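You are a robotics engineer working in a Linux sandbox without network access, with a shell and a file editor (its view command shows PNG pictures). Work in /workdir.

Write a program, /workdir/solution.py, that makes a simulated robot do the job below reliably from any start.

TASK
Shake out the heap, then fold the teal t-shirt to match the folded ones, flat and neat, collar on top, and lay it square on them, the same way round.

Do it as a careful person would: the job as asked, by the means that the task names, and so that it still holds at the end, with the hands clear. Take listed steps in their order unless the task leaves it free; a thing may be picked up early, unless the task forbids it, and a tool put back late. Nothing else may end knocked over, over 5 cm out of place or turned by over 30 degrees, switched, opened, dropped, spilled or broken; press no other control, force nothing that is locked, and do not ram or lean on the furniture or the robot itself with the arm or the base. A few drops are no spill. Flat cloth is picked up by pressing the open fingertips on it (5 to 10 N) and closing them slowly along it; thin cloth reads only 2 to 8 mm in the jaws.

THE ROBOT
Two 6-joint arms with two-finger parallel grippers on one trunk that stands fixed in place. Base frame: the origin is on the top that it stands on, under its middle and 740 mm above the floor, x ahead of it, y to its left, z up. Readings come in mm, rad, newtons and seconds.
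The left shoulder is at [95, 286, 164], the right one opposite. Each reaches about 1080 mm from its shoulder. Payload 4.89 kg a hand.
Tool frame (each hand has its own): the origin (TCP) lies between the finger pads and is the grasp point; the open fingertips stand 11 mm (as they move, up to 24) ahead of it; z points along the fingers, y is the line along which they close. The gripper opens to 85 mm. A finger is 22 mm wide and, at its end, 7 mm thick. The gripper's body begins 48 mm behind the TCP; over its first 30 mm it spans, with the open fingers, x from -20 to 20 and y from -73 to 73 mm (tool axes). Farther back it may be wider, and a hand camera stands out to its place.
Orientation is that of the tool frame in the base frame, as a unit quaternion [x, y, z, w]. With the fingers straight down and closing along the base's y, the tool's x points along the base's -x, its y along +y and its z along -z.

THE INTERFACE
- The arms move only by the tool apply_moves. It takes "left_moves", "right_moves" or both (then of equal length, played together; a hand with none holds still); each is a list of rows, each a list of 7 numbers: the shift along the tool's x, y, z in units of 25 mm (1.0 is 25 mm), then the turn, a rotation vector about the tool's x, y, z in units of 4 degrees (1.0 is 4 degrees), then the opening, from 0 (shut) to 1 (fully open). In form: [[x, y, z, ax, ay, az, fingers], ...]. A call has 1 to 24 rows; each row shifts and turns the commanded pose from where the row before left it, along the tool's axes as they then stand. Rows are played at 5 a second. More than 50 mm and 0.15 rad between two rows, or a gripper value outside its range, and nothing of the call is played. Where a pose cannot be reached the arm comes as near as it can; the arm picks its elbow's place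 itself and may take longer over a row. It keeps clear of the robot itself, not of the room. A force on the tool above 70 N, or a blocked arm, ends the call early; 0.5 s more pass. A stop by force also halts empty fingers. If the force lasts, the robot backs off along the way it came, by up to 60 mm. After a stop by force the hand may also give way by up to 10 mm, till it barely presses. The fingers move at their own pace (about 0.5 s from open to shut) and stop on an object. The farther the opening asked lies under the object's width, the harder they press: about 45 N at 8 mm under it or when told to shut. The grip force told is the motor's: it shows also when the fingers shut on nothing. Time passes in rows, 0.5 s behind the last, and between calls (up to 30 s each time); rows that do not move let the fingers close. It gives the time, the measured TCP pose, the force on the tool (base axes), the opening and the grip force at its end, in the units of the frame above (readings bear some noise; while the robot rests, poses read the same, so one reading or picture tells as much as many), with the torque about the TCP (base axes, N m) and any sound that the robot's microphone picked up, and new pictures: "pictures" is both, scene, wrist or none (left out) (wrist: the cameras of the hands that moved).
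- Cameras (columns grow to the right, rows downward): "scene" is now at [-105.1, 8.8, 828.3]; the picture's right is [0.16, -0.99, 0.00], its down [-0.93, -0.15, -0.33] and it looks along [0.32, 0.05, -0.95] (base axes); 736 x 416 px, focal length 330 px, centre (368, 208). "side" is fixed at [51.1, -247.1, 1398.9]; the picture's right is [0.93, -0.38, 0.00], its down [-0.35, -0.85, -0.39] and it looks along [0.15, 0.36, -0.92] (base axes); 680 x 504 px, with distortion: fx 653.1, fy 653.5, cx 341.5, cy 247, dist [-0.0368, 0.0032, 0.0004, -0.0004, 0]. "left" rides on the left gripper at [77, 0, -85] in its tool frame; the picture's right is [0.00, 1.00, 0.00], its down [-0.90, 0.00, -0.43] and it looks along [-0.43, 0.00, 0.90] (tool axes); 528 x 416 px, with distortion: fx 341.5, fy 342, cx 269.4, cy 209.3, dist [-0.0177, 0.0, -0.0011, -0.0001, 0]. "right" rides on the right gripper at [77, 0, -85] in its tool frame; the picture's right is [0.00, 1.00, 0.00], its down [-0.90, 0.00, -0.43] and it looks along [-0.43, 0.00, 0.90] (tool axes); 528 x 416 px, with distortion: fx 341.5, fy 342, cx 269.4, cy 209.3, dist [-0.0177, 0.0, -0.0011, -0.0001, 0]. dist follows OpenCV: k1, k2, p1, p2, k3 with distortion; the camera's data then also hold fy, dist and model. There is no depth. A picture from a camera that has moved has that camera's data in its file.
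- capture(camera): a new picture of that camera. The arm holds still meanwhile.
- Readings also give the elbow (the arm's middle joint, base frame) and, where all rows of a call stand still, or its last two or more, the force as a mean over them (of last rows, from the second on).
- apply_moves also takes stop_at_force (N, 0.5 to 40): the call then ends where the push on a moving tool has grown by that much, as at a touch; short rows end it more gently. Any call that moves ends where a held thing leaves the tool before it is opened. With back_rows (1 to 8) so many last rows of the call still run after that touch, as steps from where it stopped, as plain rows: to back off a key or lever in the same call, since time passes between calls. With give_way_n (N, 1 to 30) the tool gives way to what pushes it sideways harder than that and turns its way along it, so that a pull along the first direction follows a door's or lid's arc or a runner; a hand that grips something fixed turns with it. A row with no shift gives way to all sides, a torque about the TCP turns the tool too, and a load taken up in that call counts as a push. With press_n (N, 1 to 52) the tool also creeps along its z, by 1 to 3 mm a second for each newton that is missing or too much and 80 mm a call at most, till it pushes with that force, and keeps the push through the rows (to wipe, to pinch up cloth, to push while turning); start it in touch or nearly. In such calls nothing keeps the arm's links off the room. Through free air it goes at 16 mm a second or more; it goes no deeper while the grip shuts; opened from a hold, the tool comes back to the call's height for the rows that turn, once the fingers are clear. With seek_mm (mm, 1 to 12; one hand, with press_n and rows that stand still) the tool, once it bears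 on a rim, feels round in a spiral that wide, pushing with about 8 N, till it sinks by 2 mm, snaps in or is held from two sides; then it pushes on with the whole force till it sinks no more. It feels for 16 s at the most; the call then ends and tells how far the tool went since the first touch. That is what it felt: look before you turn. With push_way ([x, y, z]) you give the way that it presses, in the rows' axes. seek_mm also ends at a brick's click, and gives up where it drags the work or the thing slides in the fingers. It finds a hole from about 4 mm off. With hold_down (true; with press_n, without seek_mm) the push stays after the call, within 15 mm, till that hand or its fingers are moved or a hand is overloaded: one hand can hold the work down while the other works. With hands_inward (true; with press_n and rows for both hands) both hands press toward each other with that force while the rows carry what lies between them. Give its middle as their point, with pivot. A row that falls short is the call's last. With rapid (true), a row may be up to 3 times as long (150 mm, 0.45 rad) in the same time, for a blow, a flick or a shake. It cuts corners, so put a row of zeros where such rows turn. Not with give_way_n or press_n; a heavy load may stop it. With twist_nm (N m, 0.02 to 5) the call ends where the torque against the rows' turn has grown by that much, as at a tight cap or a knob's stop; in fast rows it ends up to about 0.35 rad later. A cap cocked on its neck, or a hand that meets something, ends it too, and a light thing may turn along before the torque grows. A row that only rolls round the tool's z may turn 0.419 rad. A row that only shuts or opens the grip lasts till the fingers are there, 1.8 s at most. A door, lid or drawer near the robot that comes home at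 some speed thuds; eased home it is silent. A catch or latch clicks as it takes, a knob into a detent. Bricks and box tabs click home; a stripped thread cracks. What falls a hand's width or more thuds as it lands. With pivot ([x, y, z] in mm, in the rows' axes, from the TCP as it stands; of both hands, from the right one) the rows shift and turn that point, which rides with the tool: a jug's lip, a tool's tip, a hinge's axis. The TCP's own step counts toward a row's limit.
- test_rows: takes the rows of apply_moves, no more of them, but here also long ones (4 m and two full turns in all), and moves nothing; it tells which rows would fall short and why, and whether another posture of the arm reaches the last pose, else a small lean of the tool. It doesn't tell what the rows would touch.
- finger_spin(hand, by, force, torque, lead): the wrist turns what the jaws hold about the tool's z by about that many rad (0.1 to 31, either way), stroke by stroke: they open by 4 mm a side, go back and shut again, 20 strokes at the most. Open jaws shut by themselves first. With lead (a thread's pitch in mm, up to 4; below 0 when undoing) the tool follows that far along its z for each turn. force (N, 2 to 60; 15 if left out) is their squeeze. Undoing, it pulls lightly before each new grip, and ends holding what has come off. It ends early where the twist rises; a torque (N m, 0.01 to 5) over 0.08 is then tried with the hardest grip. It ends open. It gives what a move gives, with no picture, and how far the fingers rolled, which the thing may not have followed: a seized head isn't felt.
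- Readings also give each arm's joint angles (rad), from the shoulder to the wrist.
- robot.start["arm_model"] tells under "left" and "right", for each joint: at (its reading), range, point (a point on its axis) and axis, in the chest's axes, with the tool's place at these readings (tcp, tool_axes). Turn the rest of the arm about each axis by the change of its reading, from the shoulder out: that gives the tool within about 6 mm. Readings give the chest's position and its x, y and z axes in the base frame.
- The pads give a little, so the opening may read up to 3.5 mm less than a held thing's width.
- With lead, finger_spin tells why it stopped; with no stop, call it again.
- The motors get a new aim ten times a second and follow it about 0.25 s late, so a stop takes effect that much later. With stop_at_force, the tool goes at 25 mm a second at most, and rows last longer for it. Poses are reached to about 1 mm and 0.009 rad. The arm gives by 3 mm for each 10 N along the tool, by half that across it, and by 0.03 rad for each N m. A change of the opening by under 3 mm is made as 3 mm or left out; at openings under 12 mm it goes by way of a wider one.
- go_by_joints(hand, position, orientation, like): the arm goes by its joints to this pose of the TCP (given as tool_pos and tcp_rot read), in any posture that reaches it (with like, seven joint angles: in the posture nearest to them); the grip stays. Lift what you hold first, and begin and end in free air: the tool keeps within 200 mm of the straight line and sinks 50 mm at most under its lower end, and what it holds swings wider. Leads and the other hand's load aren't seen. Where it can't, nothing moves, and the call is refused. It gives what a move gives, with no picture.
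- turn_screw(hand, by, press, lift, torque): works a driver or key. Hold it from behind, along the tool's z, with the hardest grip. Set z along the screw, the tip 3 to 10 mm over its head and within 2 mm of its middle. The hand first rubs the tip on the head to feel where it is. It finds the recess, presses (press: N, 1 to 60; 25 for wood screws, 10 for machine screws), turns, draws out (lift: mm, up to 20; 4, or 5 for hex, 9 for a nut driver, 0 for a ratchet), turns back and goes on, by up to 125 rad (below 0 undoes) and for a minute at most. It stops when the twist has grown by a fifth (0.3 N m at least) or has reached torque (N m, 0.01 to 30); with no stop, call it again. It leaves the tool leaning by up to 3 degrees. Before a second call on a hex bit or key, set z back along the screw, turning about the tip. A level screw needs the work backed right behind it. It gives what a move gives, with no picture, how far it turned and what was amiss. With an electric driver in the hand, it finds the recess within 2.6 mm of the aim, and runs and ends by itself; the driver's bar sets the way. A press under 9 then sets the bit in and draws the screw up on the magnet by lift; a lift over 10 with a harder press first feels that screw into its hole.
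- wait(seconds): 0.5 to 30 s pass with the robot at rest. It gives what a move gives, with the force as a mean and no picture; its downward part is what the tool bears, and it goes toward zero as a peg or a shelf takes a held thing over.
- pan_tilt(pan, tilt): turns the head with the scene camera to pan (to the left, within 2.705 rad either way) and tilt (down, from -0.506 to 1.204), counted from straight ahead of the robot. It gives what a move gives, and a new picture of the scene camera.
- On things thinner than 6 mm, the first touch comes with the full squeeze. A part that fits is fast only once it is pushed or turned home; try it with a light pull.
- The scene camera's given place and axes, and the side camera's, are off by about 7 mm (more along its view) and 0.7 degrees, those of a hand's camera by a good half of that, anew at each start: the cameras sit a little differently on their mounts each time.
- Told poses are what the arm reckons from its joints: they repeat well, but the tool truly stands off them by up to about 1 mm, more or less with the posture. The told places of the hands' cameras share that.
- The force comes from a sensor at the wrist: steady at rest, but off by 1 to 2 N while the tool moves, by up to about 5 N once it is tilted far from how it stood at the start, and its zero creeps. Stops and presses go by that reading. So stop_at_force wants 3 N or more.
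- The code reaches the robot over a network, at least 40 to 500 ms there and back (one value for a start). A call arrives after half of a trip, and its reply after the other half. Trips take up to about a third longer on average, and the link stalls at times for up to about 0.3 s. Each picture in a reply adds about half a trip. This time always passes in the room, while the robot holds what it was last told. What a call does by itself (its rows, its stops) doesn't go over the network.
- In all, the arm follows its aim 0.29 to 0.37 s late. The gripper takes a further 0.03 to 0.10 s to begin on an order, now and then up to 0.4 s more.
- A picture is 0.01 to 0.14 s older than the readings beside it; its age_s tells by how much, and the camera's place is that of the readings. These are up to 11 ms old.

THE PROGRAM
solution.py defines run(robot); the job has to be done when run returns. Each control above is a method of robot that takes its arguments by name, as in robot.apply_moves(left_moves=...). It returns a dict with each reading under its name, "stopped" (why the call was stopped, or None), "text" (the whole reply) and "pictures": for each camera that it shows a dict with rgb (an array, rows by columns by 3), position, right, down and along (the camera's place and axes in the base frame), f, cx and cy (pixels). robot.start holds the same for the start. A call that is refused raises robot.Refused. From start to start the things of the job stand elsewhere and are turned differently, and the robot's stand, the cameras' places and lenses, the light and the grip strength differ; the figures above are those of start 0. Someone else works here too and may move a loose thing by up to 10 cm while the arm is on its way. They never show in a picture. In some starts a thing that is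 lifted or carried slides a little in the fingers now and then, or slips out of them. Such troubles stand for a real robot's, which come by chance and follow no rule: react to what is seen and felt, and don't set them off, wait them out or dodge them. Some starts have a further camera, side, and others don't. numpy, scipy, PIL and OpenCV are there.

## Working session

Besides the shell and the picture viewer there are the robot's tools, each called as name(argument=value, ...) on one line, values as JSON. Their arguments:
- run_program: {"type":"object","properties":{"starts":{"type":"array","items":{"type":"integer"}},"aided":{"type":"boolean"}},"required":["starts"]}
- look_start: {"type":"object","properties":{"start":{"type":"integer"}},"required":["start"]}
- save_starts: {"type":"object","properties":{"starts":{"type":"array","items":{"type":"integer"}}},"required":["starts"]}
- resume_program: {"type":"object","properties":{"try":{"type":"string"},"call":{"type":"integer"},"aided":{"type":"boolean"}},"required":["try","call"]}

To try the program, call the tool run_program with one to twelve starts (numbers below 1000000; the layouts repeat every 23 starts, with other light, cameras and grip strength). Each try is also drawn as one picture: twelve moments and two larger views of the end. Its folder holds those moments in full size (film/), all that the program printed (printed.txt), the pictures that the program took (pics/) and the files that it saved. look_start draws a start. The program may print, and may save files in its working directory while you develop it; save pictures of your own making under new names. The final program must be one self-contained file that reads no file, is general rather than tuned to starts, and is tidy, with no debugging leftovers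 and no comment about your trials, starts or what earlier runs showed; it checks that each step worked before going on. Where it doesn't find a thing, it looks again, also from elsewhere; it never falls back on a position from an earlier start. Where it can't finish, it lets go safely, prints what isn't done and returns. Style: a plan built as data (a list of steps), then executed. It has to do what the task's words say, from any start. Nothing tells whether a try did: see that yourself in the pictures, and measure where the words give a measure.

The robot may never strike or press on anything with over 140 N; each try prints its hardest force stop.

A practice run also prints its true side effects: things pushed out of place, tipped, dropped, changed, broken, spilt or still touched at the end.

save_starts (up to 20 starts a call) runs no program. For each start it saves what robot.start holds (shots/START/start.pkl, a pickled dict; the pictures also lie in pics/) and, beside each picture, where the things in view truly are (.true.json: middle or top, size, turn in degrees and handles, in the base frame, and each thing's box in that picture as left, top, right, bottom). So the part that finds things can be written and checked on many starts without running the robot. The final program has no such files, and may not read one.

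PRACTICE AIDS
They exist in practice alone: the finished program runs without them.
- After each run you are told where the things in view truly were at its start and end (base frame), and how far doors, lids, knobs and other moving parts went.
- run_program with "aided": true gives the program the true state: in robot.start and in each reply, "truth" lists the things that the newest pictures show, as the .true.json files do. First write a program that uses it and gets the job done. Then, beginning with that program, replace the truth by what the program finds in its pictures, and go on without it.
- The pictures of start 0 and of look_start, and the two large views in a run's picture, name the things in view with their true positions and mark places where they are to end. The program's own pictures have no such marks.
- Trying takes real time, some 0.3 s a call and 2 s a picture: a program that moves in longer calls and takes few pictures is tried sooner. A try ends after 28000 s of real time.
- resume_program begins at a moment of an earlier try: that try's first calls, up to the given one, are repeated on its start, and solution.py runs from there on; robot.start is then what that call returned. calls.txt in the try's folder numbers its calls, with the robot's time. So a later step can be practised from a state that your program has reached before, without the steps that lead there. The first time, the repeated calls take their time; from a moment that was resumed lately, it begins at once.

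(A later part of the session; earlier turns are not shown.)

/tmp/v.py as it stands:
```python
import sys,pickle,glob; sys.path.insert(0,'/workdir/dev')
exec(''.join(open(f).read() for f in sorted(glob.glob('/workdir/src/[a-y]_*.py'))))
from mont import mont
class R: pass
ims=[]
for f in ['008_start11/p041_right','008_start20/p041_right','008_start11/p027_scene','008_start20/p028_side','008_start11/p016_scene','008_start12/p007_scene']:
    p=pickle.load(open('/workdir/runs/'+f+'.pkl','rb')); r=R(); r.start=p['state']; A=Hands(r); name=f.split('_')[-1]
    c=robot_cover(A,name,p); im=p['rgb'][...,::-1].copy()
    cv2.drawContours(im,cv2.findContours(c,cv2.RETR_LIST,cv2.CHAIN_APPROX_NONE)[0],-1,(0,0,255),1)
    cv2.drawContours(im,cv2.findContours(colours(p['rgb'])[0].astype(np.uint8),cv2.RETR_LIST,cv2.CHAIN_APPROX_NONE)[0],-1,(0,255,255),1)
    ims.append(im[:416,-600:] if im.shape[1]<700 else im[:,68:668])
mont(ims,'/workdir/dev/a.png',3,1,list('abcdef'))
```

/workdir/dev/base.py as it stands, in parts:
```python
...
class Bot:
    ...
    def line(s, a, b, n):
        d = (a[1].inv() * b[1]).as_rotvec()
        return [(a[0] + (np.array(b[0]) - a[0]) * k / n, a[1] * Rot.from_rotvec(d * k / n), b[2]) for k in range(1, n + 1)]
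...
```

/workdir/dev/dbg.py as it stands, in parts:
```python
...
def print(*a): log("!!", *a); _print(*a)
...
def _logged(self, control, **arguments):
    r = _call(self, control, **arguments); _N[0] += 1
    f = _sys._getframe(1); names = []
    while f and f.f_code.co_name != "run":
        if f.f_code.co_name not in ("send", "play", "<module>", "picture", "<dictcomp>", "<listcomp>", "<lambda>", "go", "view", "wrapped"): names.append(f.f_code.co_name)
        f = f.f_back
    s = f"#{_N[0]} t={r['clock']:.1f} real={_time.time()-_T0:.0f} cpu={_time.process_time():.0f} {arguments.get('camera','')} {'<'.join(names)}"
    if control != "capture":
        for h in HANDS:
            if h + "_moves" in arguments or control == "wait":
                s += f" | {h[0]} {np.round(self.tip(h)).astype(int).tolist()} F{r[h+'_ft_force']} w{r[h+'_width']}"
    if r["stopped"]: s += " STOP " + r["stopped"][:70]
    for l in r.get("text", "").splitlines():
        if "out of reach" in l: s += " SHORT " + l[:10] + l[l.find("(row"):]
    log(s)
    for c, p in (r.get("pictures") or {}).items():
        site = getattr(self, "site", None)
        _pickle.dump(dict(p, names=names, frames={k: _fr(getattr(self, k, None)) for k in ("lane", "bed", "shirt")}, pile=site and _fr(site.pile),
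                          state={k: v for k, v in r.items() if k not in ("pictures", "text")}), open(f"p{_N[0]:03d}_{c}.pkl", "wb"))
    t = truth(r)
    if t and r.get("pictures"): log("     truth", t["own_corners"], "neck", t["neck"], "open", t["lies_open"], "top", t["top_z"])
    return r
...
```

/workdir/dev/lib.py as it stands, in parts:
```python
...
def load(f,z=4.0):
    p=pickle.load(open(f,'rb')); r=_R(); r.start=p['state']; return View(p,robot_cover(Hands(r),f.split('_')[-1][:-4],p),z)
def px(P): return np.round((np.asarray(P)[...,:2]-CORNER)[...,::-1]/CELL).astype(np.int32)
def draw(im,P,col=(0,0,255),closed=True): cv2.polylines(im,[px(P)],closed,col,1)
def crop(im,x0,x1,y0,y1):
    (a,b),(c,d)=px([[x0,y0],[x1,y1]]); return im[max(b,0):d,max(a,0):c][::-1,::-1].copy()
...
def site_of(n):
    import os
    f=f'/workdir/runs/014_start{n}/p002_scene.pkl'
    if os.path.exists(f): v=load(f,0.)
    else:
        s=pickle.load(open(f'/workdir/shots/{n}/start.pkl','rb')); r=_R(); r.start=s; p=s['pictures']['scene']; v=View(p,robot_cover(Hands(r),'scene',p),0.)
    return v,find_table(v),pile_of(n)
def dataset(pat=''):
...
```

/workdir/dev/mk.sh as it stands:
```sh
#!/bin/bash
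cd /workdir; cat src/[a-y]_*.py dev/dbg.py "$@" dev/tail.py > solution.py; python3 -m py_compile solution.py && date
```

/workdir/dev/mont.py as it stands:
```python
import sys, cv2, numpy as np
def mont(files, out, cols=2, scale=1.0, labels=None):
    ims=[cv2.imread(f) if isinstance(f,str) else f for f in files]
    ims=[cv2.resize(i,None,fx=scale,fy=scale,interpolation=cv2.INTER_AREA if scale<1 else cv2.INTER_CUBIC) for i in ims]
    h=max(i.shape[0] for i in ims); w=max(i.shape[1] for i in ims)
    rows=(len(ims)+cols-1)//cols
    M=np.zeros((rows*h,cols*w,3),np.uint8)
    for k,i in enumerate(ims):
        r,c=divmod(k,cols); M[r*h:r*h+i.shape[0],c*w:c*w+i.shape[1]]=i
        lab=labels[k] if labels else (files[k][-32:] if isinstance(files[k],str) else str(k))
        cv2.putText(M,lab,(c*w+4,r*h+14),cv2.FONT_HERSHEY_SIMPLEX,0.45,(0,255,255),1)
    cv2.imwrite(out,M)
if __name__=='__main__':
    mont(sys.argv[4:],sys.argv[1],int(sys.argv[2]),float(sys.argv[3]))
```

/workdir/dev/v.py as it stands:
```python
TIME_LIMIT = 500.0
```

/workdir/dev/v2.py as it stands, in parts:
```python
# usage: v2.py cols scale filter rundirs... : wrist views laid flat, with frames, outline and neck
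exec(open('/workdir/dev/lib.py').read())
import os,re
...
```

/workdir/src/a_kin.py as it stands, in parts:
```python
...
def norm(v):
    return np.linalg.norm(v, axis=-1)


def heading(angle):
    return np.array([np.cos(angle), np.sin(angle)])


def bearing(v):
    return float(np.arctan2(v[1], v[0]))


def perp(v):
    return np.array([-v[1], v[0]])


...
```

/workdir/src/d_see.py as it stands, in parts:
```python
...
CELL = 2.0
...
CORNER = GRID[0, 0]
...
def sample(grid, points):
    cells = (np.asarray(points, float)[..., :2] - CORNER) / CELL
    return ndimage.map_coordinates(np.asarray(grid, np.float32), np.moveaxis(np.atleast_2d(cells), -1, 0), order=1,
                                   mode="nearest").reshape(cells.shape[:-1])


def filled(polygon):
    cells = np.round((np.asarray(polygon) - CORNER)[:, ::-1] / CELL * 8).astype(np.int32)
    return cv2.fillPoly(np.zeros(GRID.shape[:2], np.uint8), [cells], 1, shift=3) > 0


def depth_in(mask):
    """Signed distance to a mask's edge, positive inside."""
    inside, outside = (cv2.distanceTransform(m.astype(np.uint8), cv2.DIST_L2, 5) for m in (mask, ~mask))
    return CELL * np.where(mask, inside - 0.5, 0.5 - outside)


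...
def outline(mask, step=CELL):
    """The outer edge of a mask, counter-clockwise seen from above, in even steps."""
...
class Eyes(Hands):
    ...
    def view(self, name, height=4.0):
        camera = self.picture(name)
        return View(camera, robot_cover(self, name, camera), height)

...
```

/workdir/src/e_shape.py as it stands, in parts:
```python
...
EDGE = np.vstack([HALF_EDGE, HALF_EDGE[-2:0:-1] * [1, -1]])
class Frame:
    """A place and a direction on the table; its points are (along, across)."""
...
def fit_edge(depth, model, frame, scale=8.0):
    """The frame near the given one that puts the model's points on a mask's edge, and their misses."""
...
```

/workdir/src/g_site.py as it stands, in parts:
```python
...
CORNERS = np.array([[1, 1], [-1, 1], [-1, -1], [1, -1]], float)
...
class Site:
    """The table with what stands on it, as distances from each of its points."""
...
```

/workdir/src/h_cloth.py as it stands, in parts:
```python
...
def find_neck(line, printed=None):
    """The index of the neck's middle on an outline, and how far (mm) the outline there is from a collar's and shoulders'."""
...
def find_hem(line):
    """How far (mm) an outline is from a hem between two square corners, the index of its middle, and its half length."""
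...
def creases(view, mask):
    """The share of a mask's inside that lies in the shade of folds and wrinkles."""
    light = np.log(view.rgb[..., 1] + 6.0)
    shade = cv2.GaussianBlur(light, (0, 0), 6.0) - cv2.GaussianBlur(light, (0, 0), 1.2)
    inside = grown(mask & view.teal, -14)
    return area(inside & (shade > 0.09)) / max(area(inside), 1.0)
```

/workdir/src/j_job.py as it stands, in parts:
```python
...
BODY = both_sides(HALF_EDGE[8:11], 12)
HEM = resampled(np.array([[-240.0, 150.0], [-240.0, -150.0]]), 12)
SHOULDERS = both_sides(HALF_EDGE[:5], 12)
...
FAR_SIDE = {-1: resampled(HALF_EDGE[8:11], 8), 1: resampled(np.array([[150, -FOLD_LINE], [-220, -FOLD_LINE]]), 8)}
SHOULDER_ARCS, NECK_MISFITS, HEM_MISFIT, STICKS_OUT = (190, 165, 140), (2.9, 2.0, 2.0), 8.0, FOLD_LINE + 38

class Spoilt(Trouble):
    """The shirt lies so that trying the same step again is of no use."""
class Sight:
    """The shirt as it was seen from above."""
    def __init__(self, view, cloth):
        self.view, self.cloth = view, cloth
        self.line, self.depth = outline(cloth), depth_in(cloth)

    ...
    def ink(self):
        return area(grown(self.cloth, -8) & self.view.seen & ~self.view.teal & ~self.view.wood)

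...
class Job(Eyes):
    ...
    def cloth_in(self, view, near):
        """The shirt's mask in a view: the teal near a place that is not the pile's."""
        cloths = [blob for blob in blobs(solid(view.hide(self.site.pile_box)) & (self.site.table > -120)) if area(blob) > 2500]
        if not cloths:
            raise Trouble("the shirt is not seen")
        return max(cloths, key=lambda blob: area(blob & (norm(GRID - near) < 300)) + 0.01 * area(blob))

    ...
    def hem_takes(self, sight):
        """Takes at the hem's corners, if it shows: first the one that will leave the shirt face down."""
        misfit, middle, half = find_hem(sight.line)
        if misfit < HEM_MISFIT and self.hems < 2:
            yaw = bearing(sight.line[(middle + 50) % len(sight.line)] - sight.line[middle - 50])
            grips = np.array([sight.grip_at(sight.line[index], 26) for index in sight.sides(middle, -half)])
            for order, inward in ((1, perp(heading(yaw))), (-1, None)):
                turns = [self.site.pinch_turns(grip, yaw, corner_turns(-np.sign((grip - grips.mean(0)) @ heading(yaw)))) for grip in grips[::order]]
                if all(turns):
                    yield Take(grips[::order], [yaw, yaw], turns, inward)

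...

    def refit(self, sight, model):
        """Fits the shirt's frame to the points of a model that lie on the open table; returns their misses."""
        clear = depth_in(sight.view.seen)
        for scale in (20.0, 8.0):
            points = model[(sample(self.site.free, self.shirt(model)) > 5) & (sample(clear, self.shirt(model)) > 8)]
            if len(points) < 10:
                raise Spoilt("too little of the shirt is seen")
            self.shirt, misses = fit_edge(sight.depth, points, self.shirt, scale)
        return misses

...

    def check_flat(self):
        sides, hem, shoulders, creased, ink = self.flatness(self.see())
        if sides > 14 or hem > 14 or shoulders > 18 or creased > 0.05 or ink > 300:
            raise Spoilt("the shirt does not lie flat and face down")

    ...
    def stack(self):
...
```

```bash
cd /workdir; export OMP_NUM_THREADS=1; grep -v '^#' /tmp/mock/m_start7/log.txt | head -30| cut -c1-200; python3 dev/v2.py 4 1.0 'see<' '/tmp/mock/m_start7'; python3 - <<'E'
import cv2
a=cv2.imread('/workdir/dev/a.png'); print(a.shape); cv2.imwrite('/workdir/dev/a.png',a[:300])
E
```

```text
     measure_pile ([460.0, 194.0], np.float64(296.6))
     choose_lane (array([162., -26.]), 30)
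     choose_bed (array([252.,  40.]), -65)
     find_hem [124.  -4.] misfit 30.6 half 146
     plan_lift ([[203.0, 81.0], [197.0, -118.0]], (None, True))
     hang 178
     find_neck [321.  65.] misfit 1.5 print False
     plan_lift ([[195.0, 193.0], [368.0, -107.0]], None)
     plan_lift ([[216.0, 178.0], [366.0, -81.0]], (None, True))
     hang 157
     flatness [34.113, 1.688, 2.335, 0.0, 0.0]
!! check that it lies flat: the shirt does not lie flat and face down
     find_neck [ 355. -161.] misfit 1.2 print False
!! lay it face down: the shoulders cannot be taken
     find_hem [145. 247.] misfit 7.1 half 162
     plan_lift ([[290.0, 309.0], [13.0, 168.0]], (['right'], True))
     hang 209
     find_neck [321.  66.] misfit 1.3 print False
     plan_lift ([[195.0, 194.0], [369.0, -106.0]], None)
     plan_lift ([[215.0, 178.0], [366.0, -81.0]], (None, True))
     hang 157
     flatness [34.8, 1.614, 2.286, 0.0, 0.0]
!! check that it lies flat: the shirt does not lie flat and face down
     find_neck [ 355. -161.] misfit 1.1 print False
!! lay it face down: the shoulders cannot be taken
     find_hem [143. 246.] misfit 6.6 half 170
     plan_lift ([[292.0, 310.0], [13.0, 164.0]], (['right'], True))
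     hang 210
     find_neck [320.  66.] misfit 1.5 print False
     plan_lift ([[194.0, 194.0], [368.0, -106.0]], None)
(1500, 1200, 3)
```

View /workdir/dev/a.png

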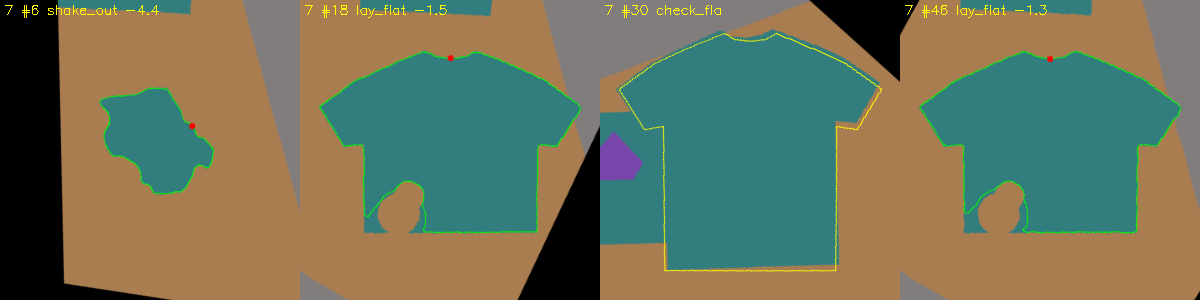

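```bash
cd /workdir; export OMP_NUM_THREADS=1; python3 - <<'E'
import re
p='src/j_job.py'; s=open(p).read()
old=s[s.index('    def refit(self, sight, model):'):s.index('    def check_flat(self):')]
new='''    def in_sight(self, sight, model):
        """The points of a model of the shirt that are seen on the open table."""
        points = self.shirt(model)
        shown = model[(sample(self.site.free, points) > 5) & (sample(sight.clear, points) > 8)]
        if len(shown) < len(model) / 4:
            raise Spoilt("too little of the shirt is seen")
        return shown

    def refit(self, sight, model):
        for scale in (20.0, 8.0):
            self.shirt, _ = fit_edge(sight.depth, self.in_sight(sight, model), self.shirt, scale)

    def flatness(self, sight):
        self.refit(sight, np.vstack([BODY, HEM, SHOULDERS]))
        off = [np.percentile(abs(sample(sight.depth, self.shirt(self.in_sight(sight, model)))), 90) for model in (BODY, HEM, SHOULDERS)]
        return (*off, creases(sight.view, filled(self.shirt(CORNERS * [225, 150]))), sight.ink())

'''
s=s.replace(old,new).replace("self.line, self.depth = outline(cloth), depth_in(cloth)","self.line, self.depth, self.clear = outline(cloth), depth_in(cloth), depth_in(view.seen)")
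open(p,'w').write(s)
E
cat > /tmp/q5.py <<'E'
exec(open('/workdir/dev/lib.py').read())
import os
class J(Job):
    def __init__(s): pass
ims=[];labs=[]
for f in sorted(glob.glob('/workdir/runs/01[256]_start*/p[0-9]*.pkl')):
    p=pickle.load(open(f,'rb'))
    if not p.get('names') or p['names'][-1]!='check_flat': continue
    n=int(f.split('start')[1].split('/')[0]); j=J(); v0,t,pile=site_of(n%23); j.site=Site(t,pile); F=p['frames']['shirt']; j.shirt=Frame(F[:2],F[2]); j.lane=j.shirt
    v=load(f); s=Sight(v,j.cloth_in(v,j.shirt.origin))
    try: r=np.round(j.flatness(s),3).tolist()
    except Trouble as e: r=str(e)
    k=f.split('runs/')[1][:-4]; print(k,r,'hem %.1f'%find_hem(s.line)[0],'neck %.1f'%find_neck(s.line)[1])
    im=v.rgb[...,::-1].copy(); draw(im,j.shirt(EDGE),(0,255,255)); a=np.arange(300,-300,-2.); c=((j.shirt(np.stack(np.meshgrid(a,a,indexing='ij'),-1))-CORNER)/CELL).astype(np.float32)
    ims.append(cv2.remap(im,c[...,1],c[...,0],cv2.INTER_LINEAR)); labs.append(k.replace('_start',' ')[:12]+' '+(r if isinstance(r,str) else '%.0f %.0f %.0f %.3f'%tuple(r[:4])))
mont(ims,'/workdir/dev/a.png',5,1,labs)
E
python3 /tmp/q5.py
```

```text
015_start0/p045_left too little of the shirt is seen hem 5.5 neck 3.2
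015_start11/p045_left too little of the shirt is seen hem 5.4 neck 3.2
016_start70/p070_right [24.458, 23.335, 32.675, 0.135, 0.0] hem 8.0 neck 4.0
016_start73/p048_right [3.444, 6.436, 8.153, 0.02, 0.0] hem 6.8 neck 1.9
016_start75/p030_left [24.45, 15.315, 22.383, 0.071, 0.0] hem 6.2 neck 3.8
016_start75/p054_left [5.927, 1.487, 14.992, 0.002, 0.0] hem 3.2 neck 3.2
016_start78/p072_left [59.682, 30.472, 15.956, 0.176, 0.0] hem 14.1 neck 4.5
016_start78/p098_left [7.819, 6.557, 8.17, 0.027, 0.0] hem 5.3 neck 1.2
016_start81/p030_left [96.486, 143.694, 15.728, 0.04, 0.0] hem 8.7 neck 3.2
016_start83/p030_right [192.477, 201.836, 15.123, 0.147, 0.0] hem 4.5 neck 3.3
016_start83/p074_right [47.051, 30.7, 31.921, 0.141, 0.0] hem 10.8 neck 1.7
016_start83/p086_right [9.381, 5.819, 58.828, 0.066, 0.0] hem 5.1 neck 4.3
016_start83/p112_right [6.902, 1.543, 7.175, 0.008, 0.0] hem 3.5 neck 1.6
016_start85/p072_right [28.908, 14.577, 10.311, 0.091, 0.0] hem 7.0 neck 2.7
016_start85/p084_right [6.47, 7.505, 44.548, 0.047, 0.0] hem 5.6 neck 3.5
```

View /workdir/dev/a.png

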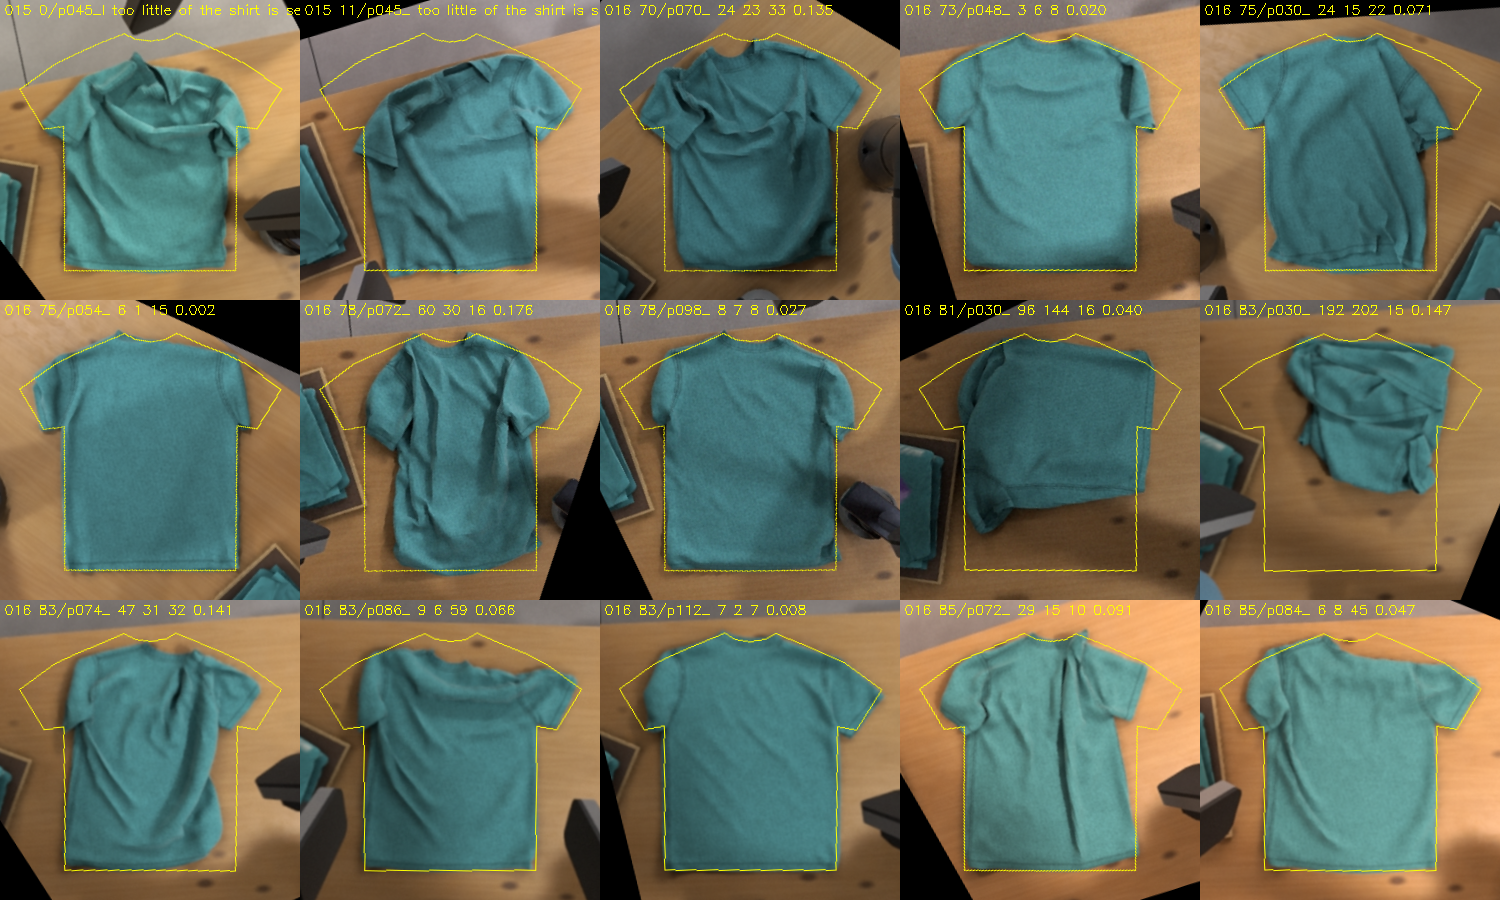

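```bash
cd /workdir; export OMP_NUM_THREADS=1; cat > /tmp/q6.py <<'E'
exec(open('/workdir/dev/lib.py').read())
R=[]
for key,v,m,t in dataset():
    L=outline(m); mis,i,half=find_hem(L); C=np.array(t['own_corners'])[:,:2]
    ends=L[[(i+s*int(half/CELL))%len(L) for s in (1,-1)]]
    d=[min(max(norm(ends-C[[a,b]])),max(norm(ends-C[[b,a]]))) for a,b in ((0,1),(2,3))]
    R.append((mis,key,half,d,v,m,L,ends,C))
R.sort(key=lambda r:r[0]); ims=[];labs=[]
for mis,key,half,d,v,m,L,ends,C in R[:70]:
    print('%.1f %s %d %s'%(mis,key,half,np.round(d)))
    if min(d)>45 and mis<11:
        im=v.rgb[...,::-1].copy()
        for e in ends: cv2.circle(im,tuple(px(e).tolist()),4,(0,0,255),-1)
        for j,P in enumerate(C): cv2.drawMarker(im,tuple(px(P).tolist()),[(0,0,255),(0,0,255),(0,255,255),(0,255,255)][j],cv2.MARKER_CROSS,7,1)
        c=L.mean(0); ims.append(crop(im,c[0]-290,c[0]+290,c[1]-290,c[1]+290)); labs.append(key.replace('_start',' ')[:11]+' %.1f'%mis)
mont(ims,'/workdir/dev/a.png',6,1,labs)
E
python3 /tmp/q6.py
```

```text
2.3 012_start14/p036_right 170 [ 16. 330.]
2.9 012_start37/p036_left 170 [ 12. 341.]
3.1 016_start80/p089_right 170 [ 44. 348.]
3.2 016_start75/p054_left 170 [ 16. 383.]
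3.2 015_start18/p034_left 170 [ 80. 276.]
3.5 012_start60/p036_left 162 [ 15. 363.]
3.5 016_start83/p112_right 170 [  9. 359.]
3.5 016_start73/p032_right 170 [ 30. 365.]
3.8 016_start81/p058_right 170 [ 13. 383.]
4.0 016_start80/p063_left 170 [ 64. 373.]
4.1 012_start11/p036_left 162 [  8. 371.]
4.1 012_start20/p036_left 146 [ 17. 356.]
4.3 012_start35/p036_right 162 [ 19. 398.]
4.4 015_start4/p052_left 146 [ 33. 356.]
4.5 016_start81/p070_right 162 [ 21. 339.]
4.5 016_start83/p030_right 154 [164. 291.]
4.6 016_start83/p056_left 162 [ 32. 351.]
4.6 016_start85/p054_right 162 [ 45. 345.]
4.7 015_start12/p034_left 170 [ 95. 270.]
4.7 016_start70/p054_right 162 [ 72. 206.]
4.9 016_start81/p084_right 162 [ 21. 329.]
5.0 012_start4/p036_left 162 [ 10. 282.]
5.1 016_start75/p116_left 162 [ 93. 225.]
5.1 016_start83/p086_right 170 [  8. 384.]
5.2 015_start13/p034_right 170 [ 97. 287.]
5.3 016_start78/p098_left 162 [ 18. 341.]
5.3 016_start69/p054_right 146 [ 61. 378.]
5.4 015_start11/p045_left 146 [ 20. 320.]
5.5 015_start0/p045_left 154 [ 25. 256.]
5.5 016_start83/p100_left 154 [326. 382.]
5.5 016_start80/p049_right 154 [ 39. 374.]
5.6 016_start85/p084_right 162 [  4. 384.]
5.6 016_start81/p108_right 170 [ 16. 322.]
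5.7 016_start85/p042_right 162 [  7. 390.]
5.8 016_start70/p018_right 146 [331.  94.]
5.9 016_start81/p096_right 162 [ 19. 353.]
6.0 016_start73/p018_right 162 [ 15. 336.]
6.0 012_start4/p025_left 146 [ 17. 307.]
6.2 016_start75/p030_left 146 [ 12. 381.]
6.3 012_start57/p036_left 170 [ 16. 347.]
6.4 012_start43/p036_left 146 [ 46. 336.]
6.5 016_start78/p056_left 154 [ 85. 208.]
6.7 016_start83/p042_right 162 [ 34. 388.]
6.7 016_start69/p068_left 154 [138. 231.]
6.7 016_start69/p042_right 170 [309. 337.]
6.7 016_start81/p072_right 154 [ 15. 338.]
6.8 012_start57/p051_left 146 [ 46. 327.]
6.8 016_start73/p048_right 162 [ 14. 340.]
6.9 016_start74/p056_right 154 [401. 205.]
6.9 012_start12/p036_left 146 [ 27. 377.]
7.0 016_start85/p072_right 162 [  6. 380.]
7.2 016_start83/p098_left 154 [ 32. 363.]
7.3 016_start74/p032_right 154 [328.   6.]
7.3 016_start70/p042_right 154 [ 15. 140.]
7.5 016_start69/p018_left 170 [124. 220.]
7.6 015_start18/p070_right 162 [ 22. 425.]
7.8 016_start74/p030_left 162 [324.  19.]
8.0 016_start70/p070_right 154 [ 15. 326.]
8.1 016_start80/p115_right 146 [ 33. 340.]
8.3 012_start58/p025_left 170 [336. 151.]
8.5 016_start71/p035_left 146 [276. 296.]
8.5 016_start85/p056_left 170 [431. 188.]
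8.6 016_start71/p033_left 146 [270. 291.]
8.7 016_start85/p030_left 146 [192. 306.]
8.7 016_start81/p030_left 146 [ 51. 326.]
8.9 016_start71/p026_left 146 [269. 294.]
8.9 012_start57/p059_right 146 [ 29. 149.]
9.1 016_start81/p042_right 170 [ 17. 359.]
9.1 012_start34/p036_right 154 [132. 412.]
9.1 016_start81/p018_right 154 [408. 182.]
```

View /workdir/dev/a.png

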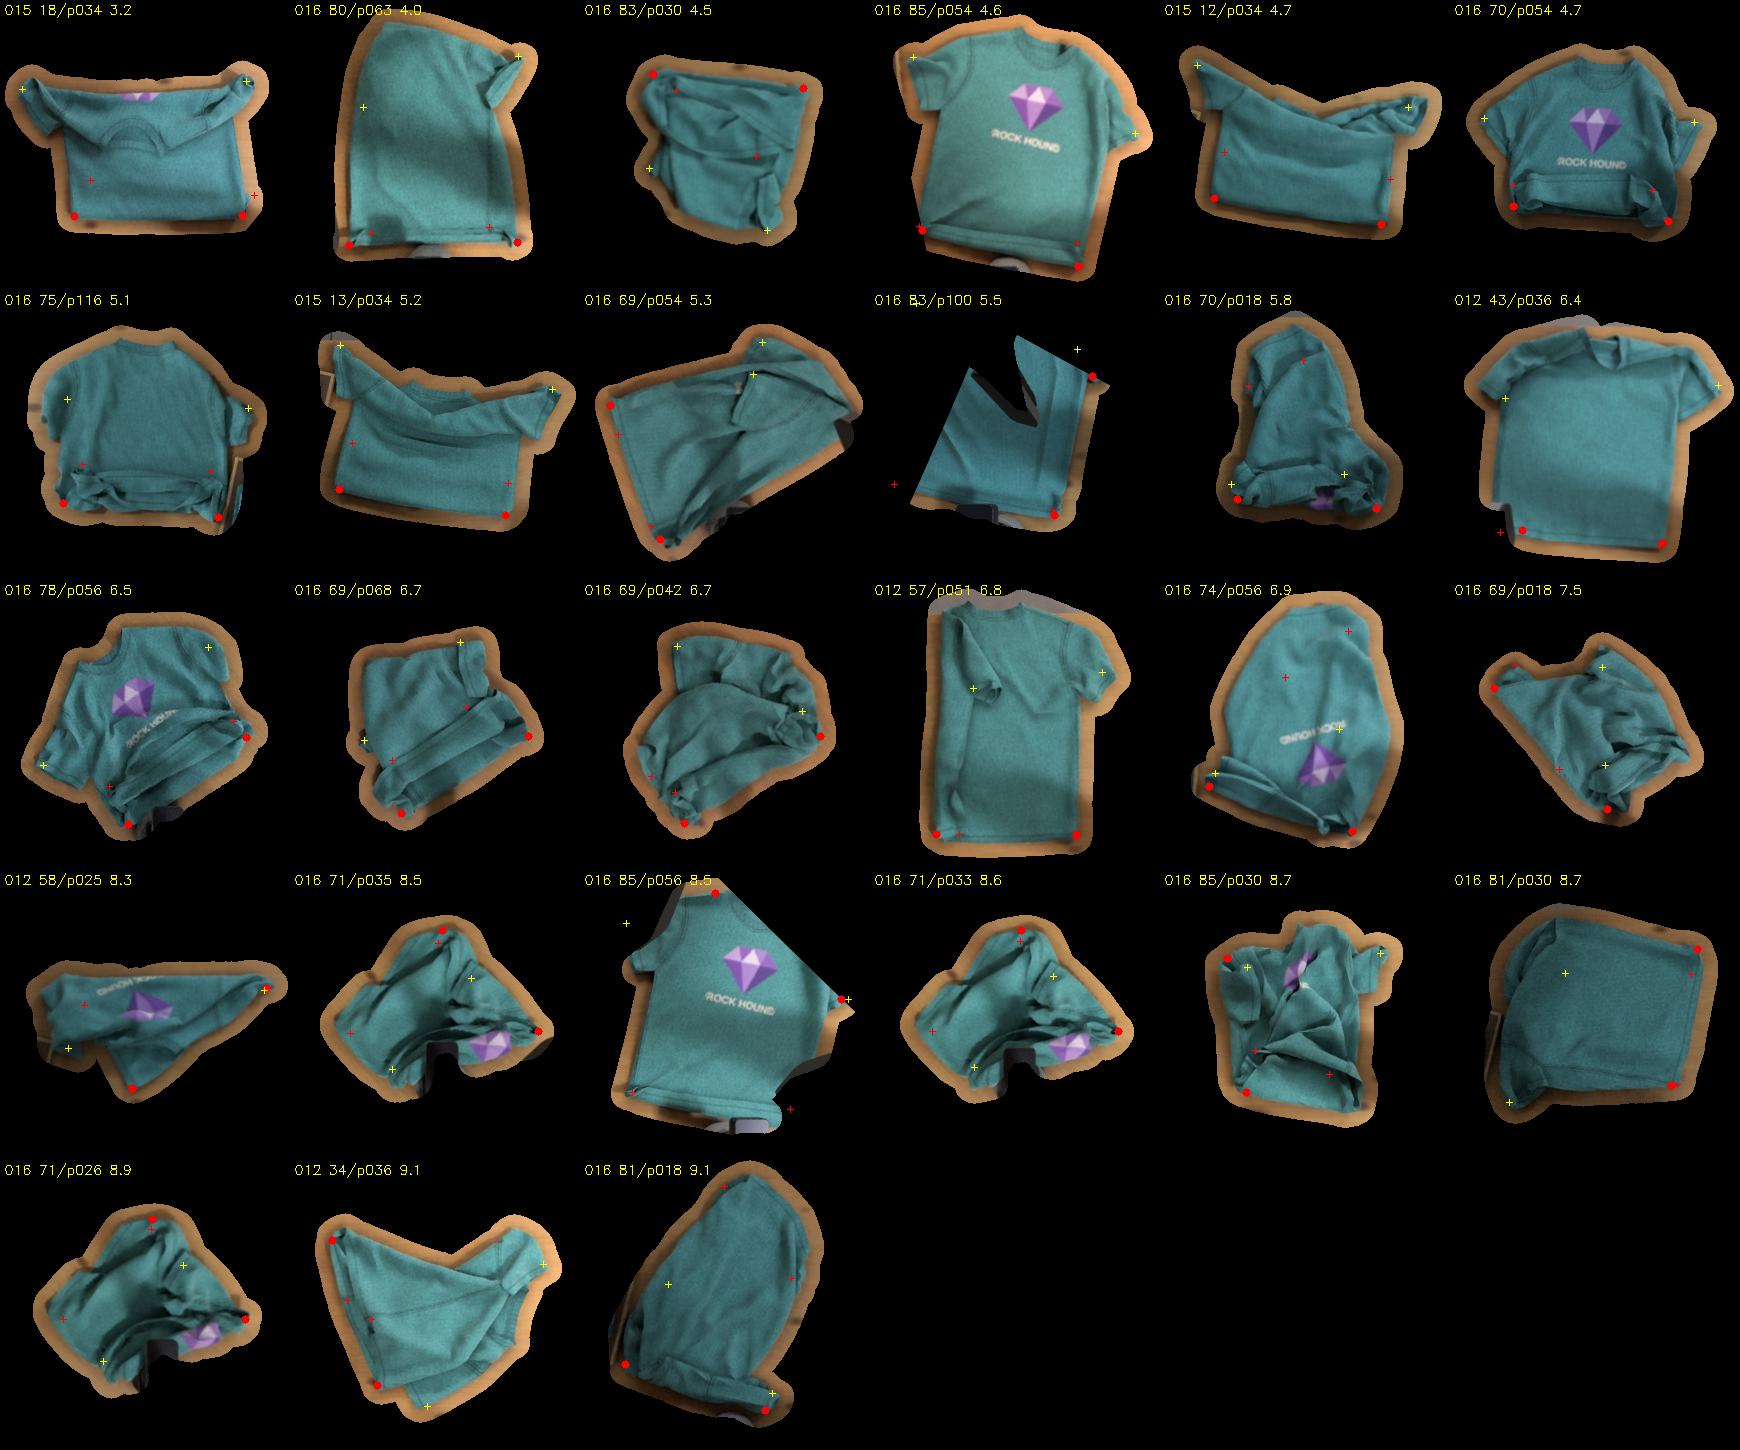

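```bash
cd /workdir; export OMP_NUM_THREADS=1; python3 - <<'E'
p='src/j_job.py'; s=open(p).read()
s=s.replace('''        if misfit < HEM_MISFIT and self.hems < 2:
            yaw = bearing(sight.line[(middle + 50) % len(sight.line)] - sight.line[middle - 50])
''','''        yaw = bearing(sight.line[(middle + 50) % len(sight.line)] - sight.line[middle - 50])
        just_held = perp(heading(yaw)) @ heading(self.lowest) > 0.7 and find_neck(sight.line)[1] > NECK_MISFITS[0]
        if misfit < HEM_MISFIT and self.hems < 2 and not just_held:
''').replace("(2.9, 2.0, 2.0), 8.0,","(2.9, 2.0, 2.0), 7.7,")
open(p,'w').write(s)
E
dev/mk.sh dev/v.py; UP=0 timeout 500 python3 dev/mock.py 7 12 2>&1 | tail; cat dev/t4.py; (python3 dev/t4.py $(seq 0 22) > /tmp/t4.txt 2>&1 &)
```

```text
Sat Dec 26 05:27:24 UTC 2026
== 7 clock 117 cpu 22
== 12 clock 119 cpu 21
exec(open('/workdir/dev/lib.py').read())
import time
for n in map(int,sys.argv[1:]):
    v,table,G=site_of(n); site=Site(table,G); t=time.time(); lane=choose_lane(site); t1=time.time(); bed=choose_bed(site)
    im=v.rgb[...,::-1].copy(); draw(im,G(CORNERS*BOARD_HALF),(0,0,255))
    if bed: draw(im,bed(EDGE),(0,255,255))
    if lane: draw(im,lane(np.vstack([LANE_EDGE,LANE_EDGE[::-1]*[1,-1]])),(255,255,255))
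    f=lambda F:F and '%.0f %s'%(np.degrees(F.angle),F.origin.astype(int))
    print(n,'lane',f(lane),'bed',f(bed),'%.0f+%.0fs'%(t1-t,time.time()-t1),flush=True)
    pickle.dump((crop(im,-200,700,-500,500),'%d bed %s lane %s'%(n,f(bed),lane and round(np.degrees(lane.angle)))),open(f'/tmp/plan{n}.pkl','wb'))
    pickle.dump([F and (F.origin,F.angle) for F in (lane,bed)],open(f'/tmp/frames{n}.pkl','wb'))
```

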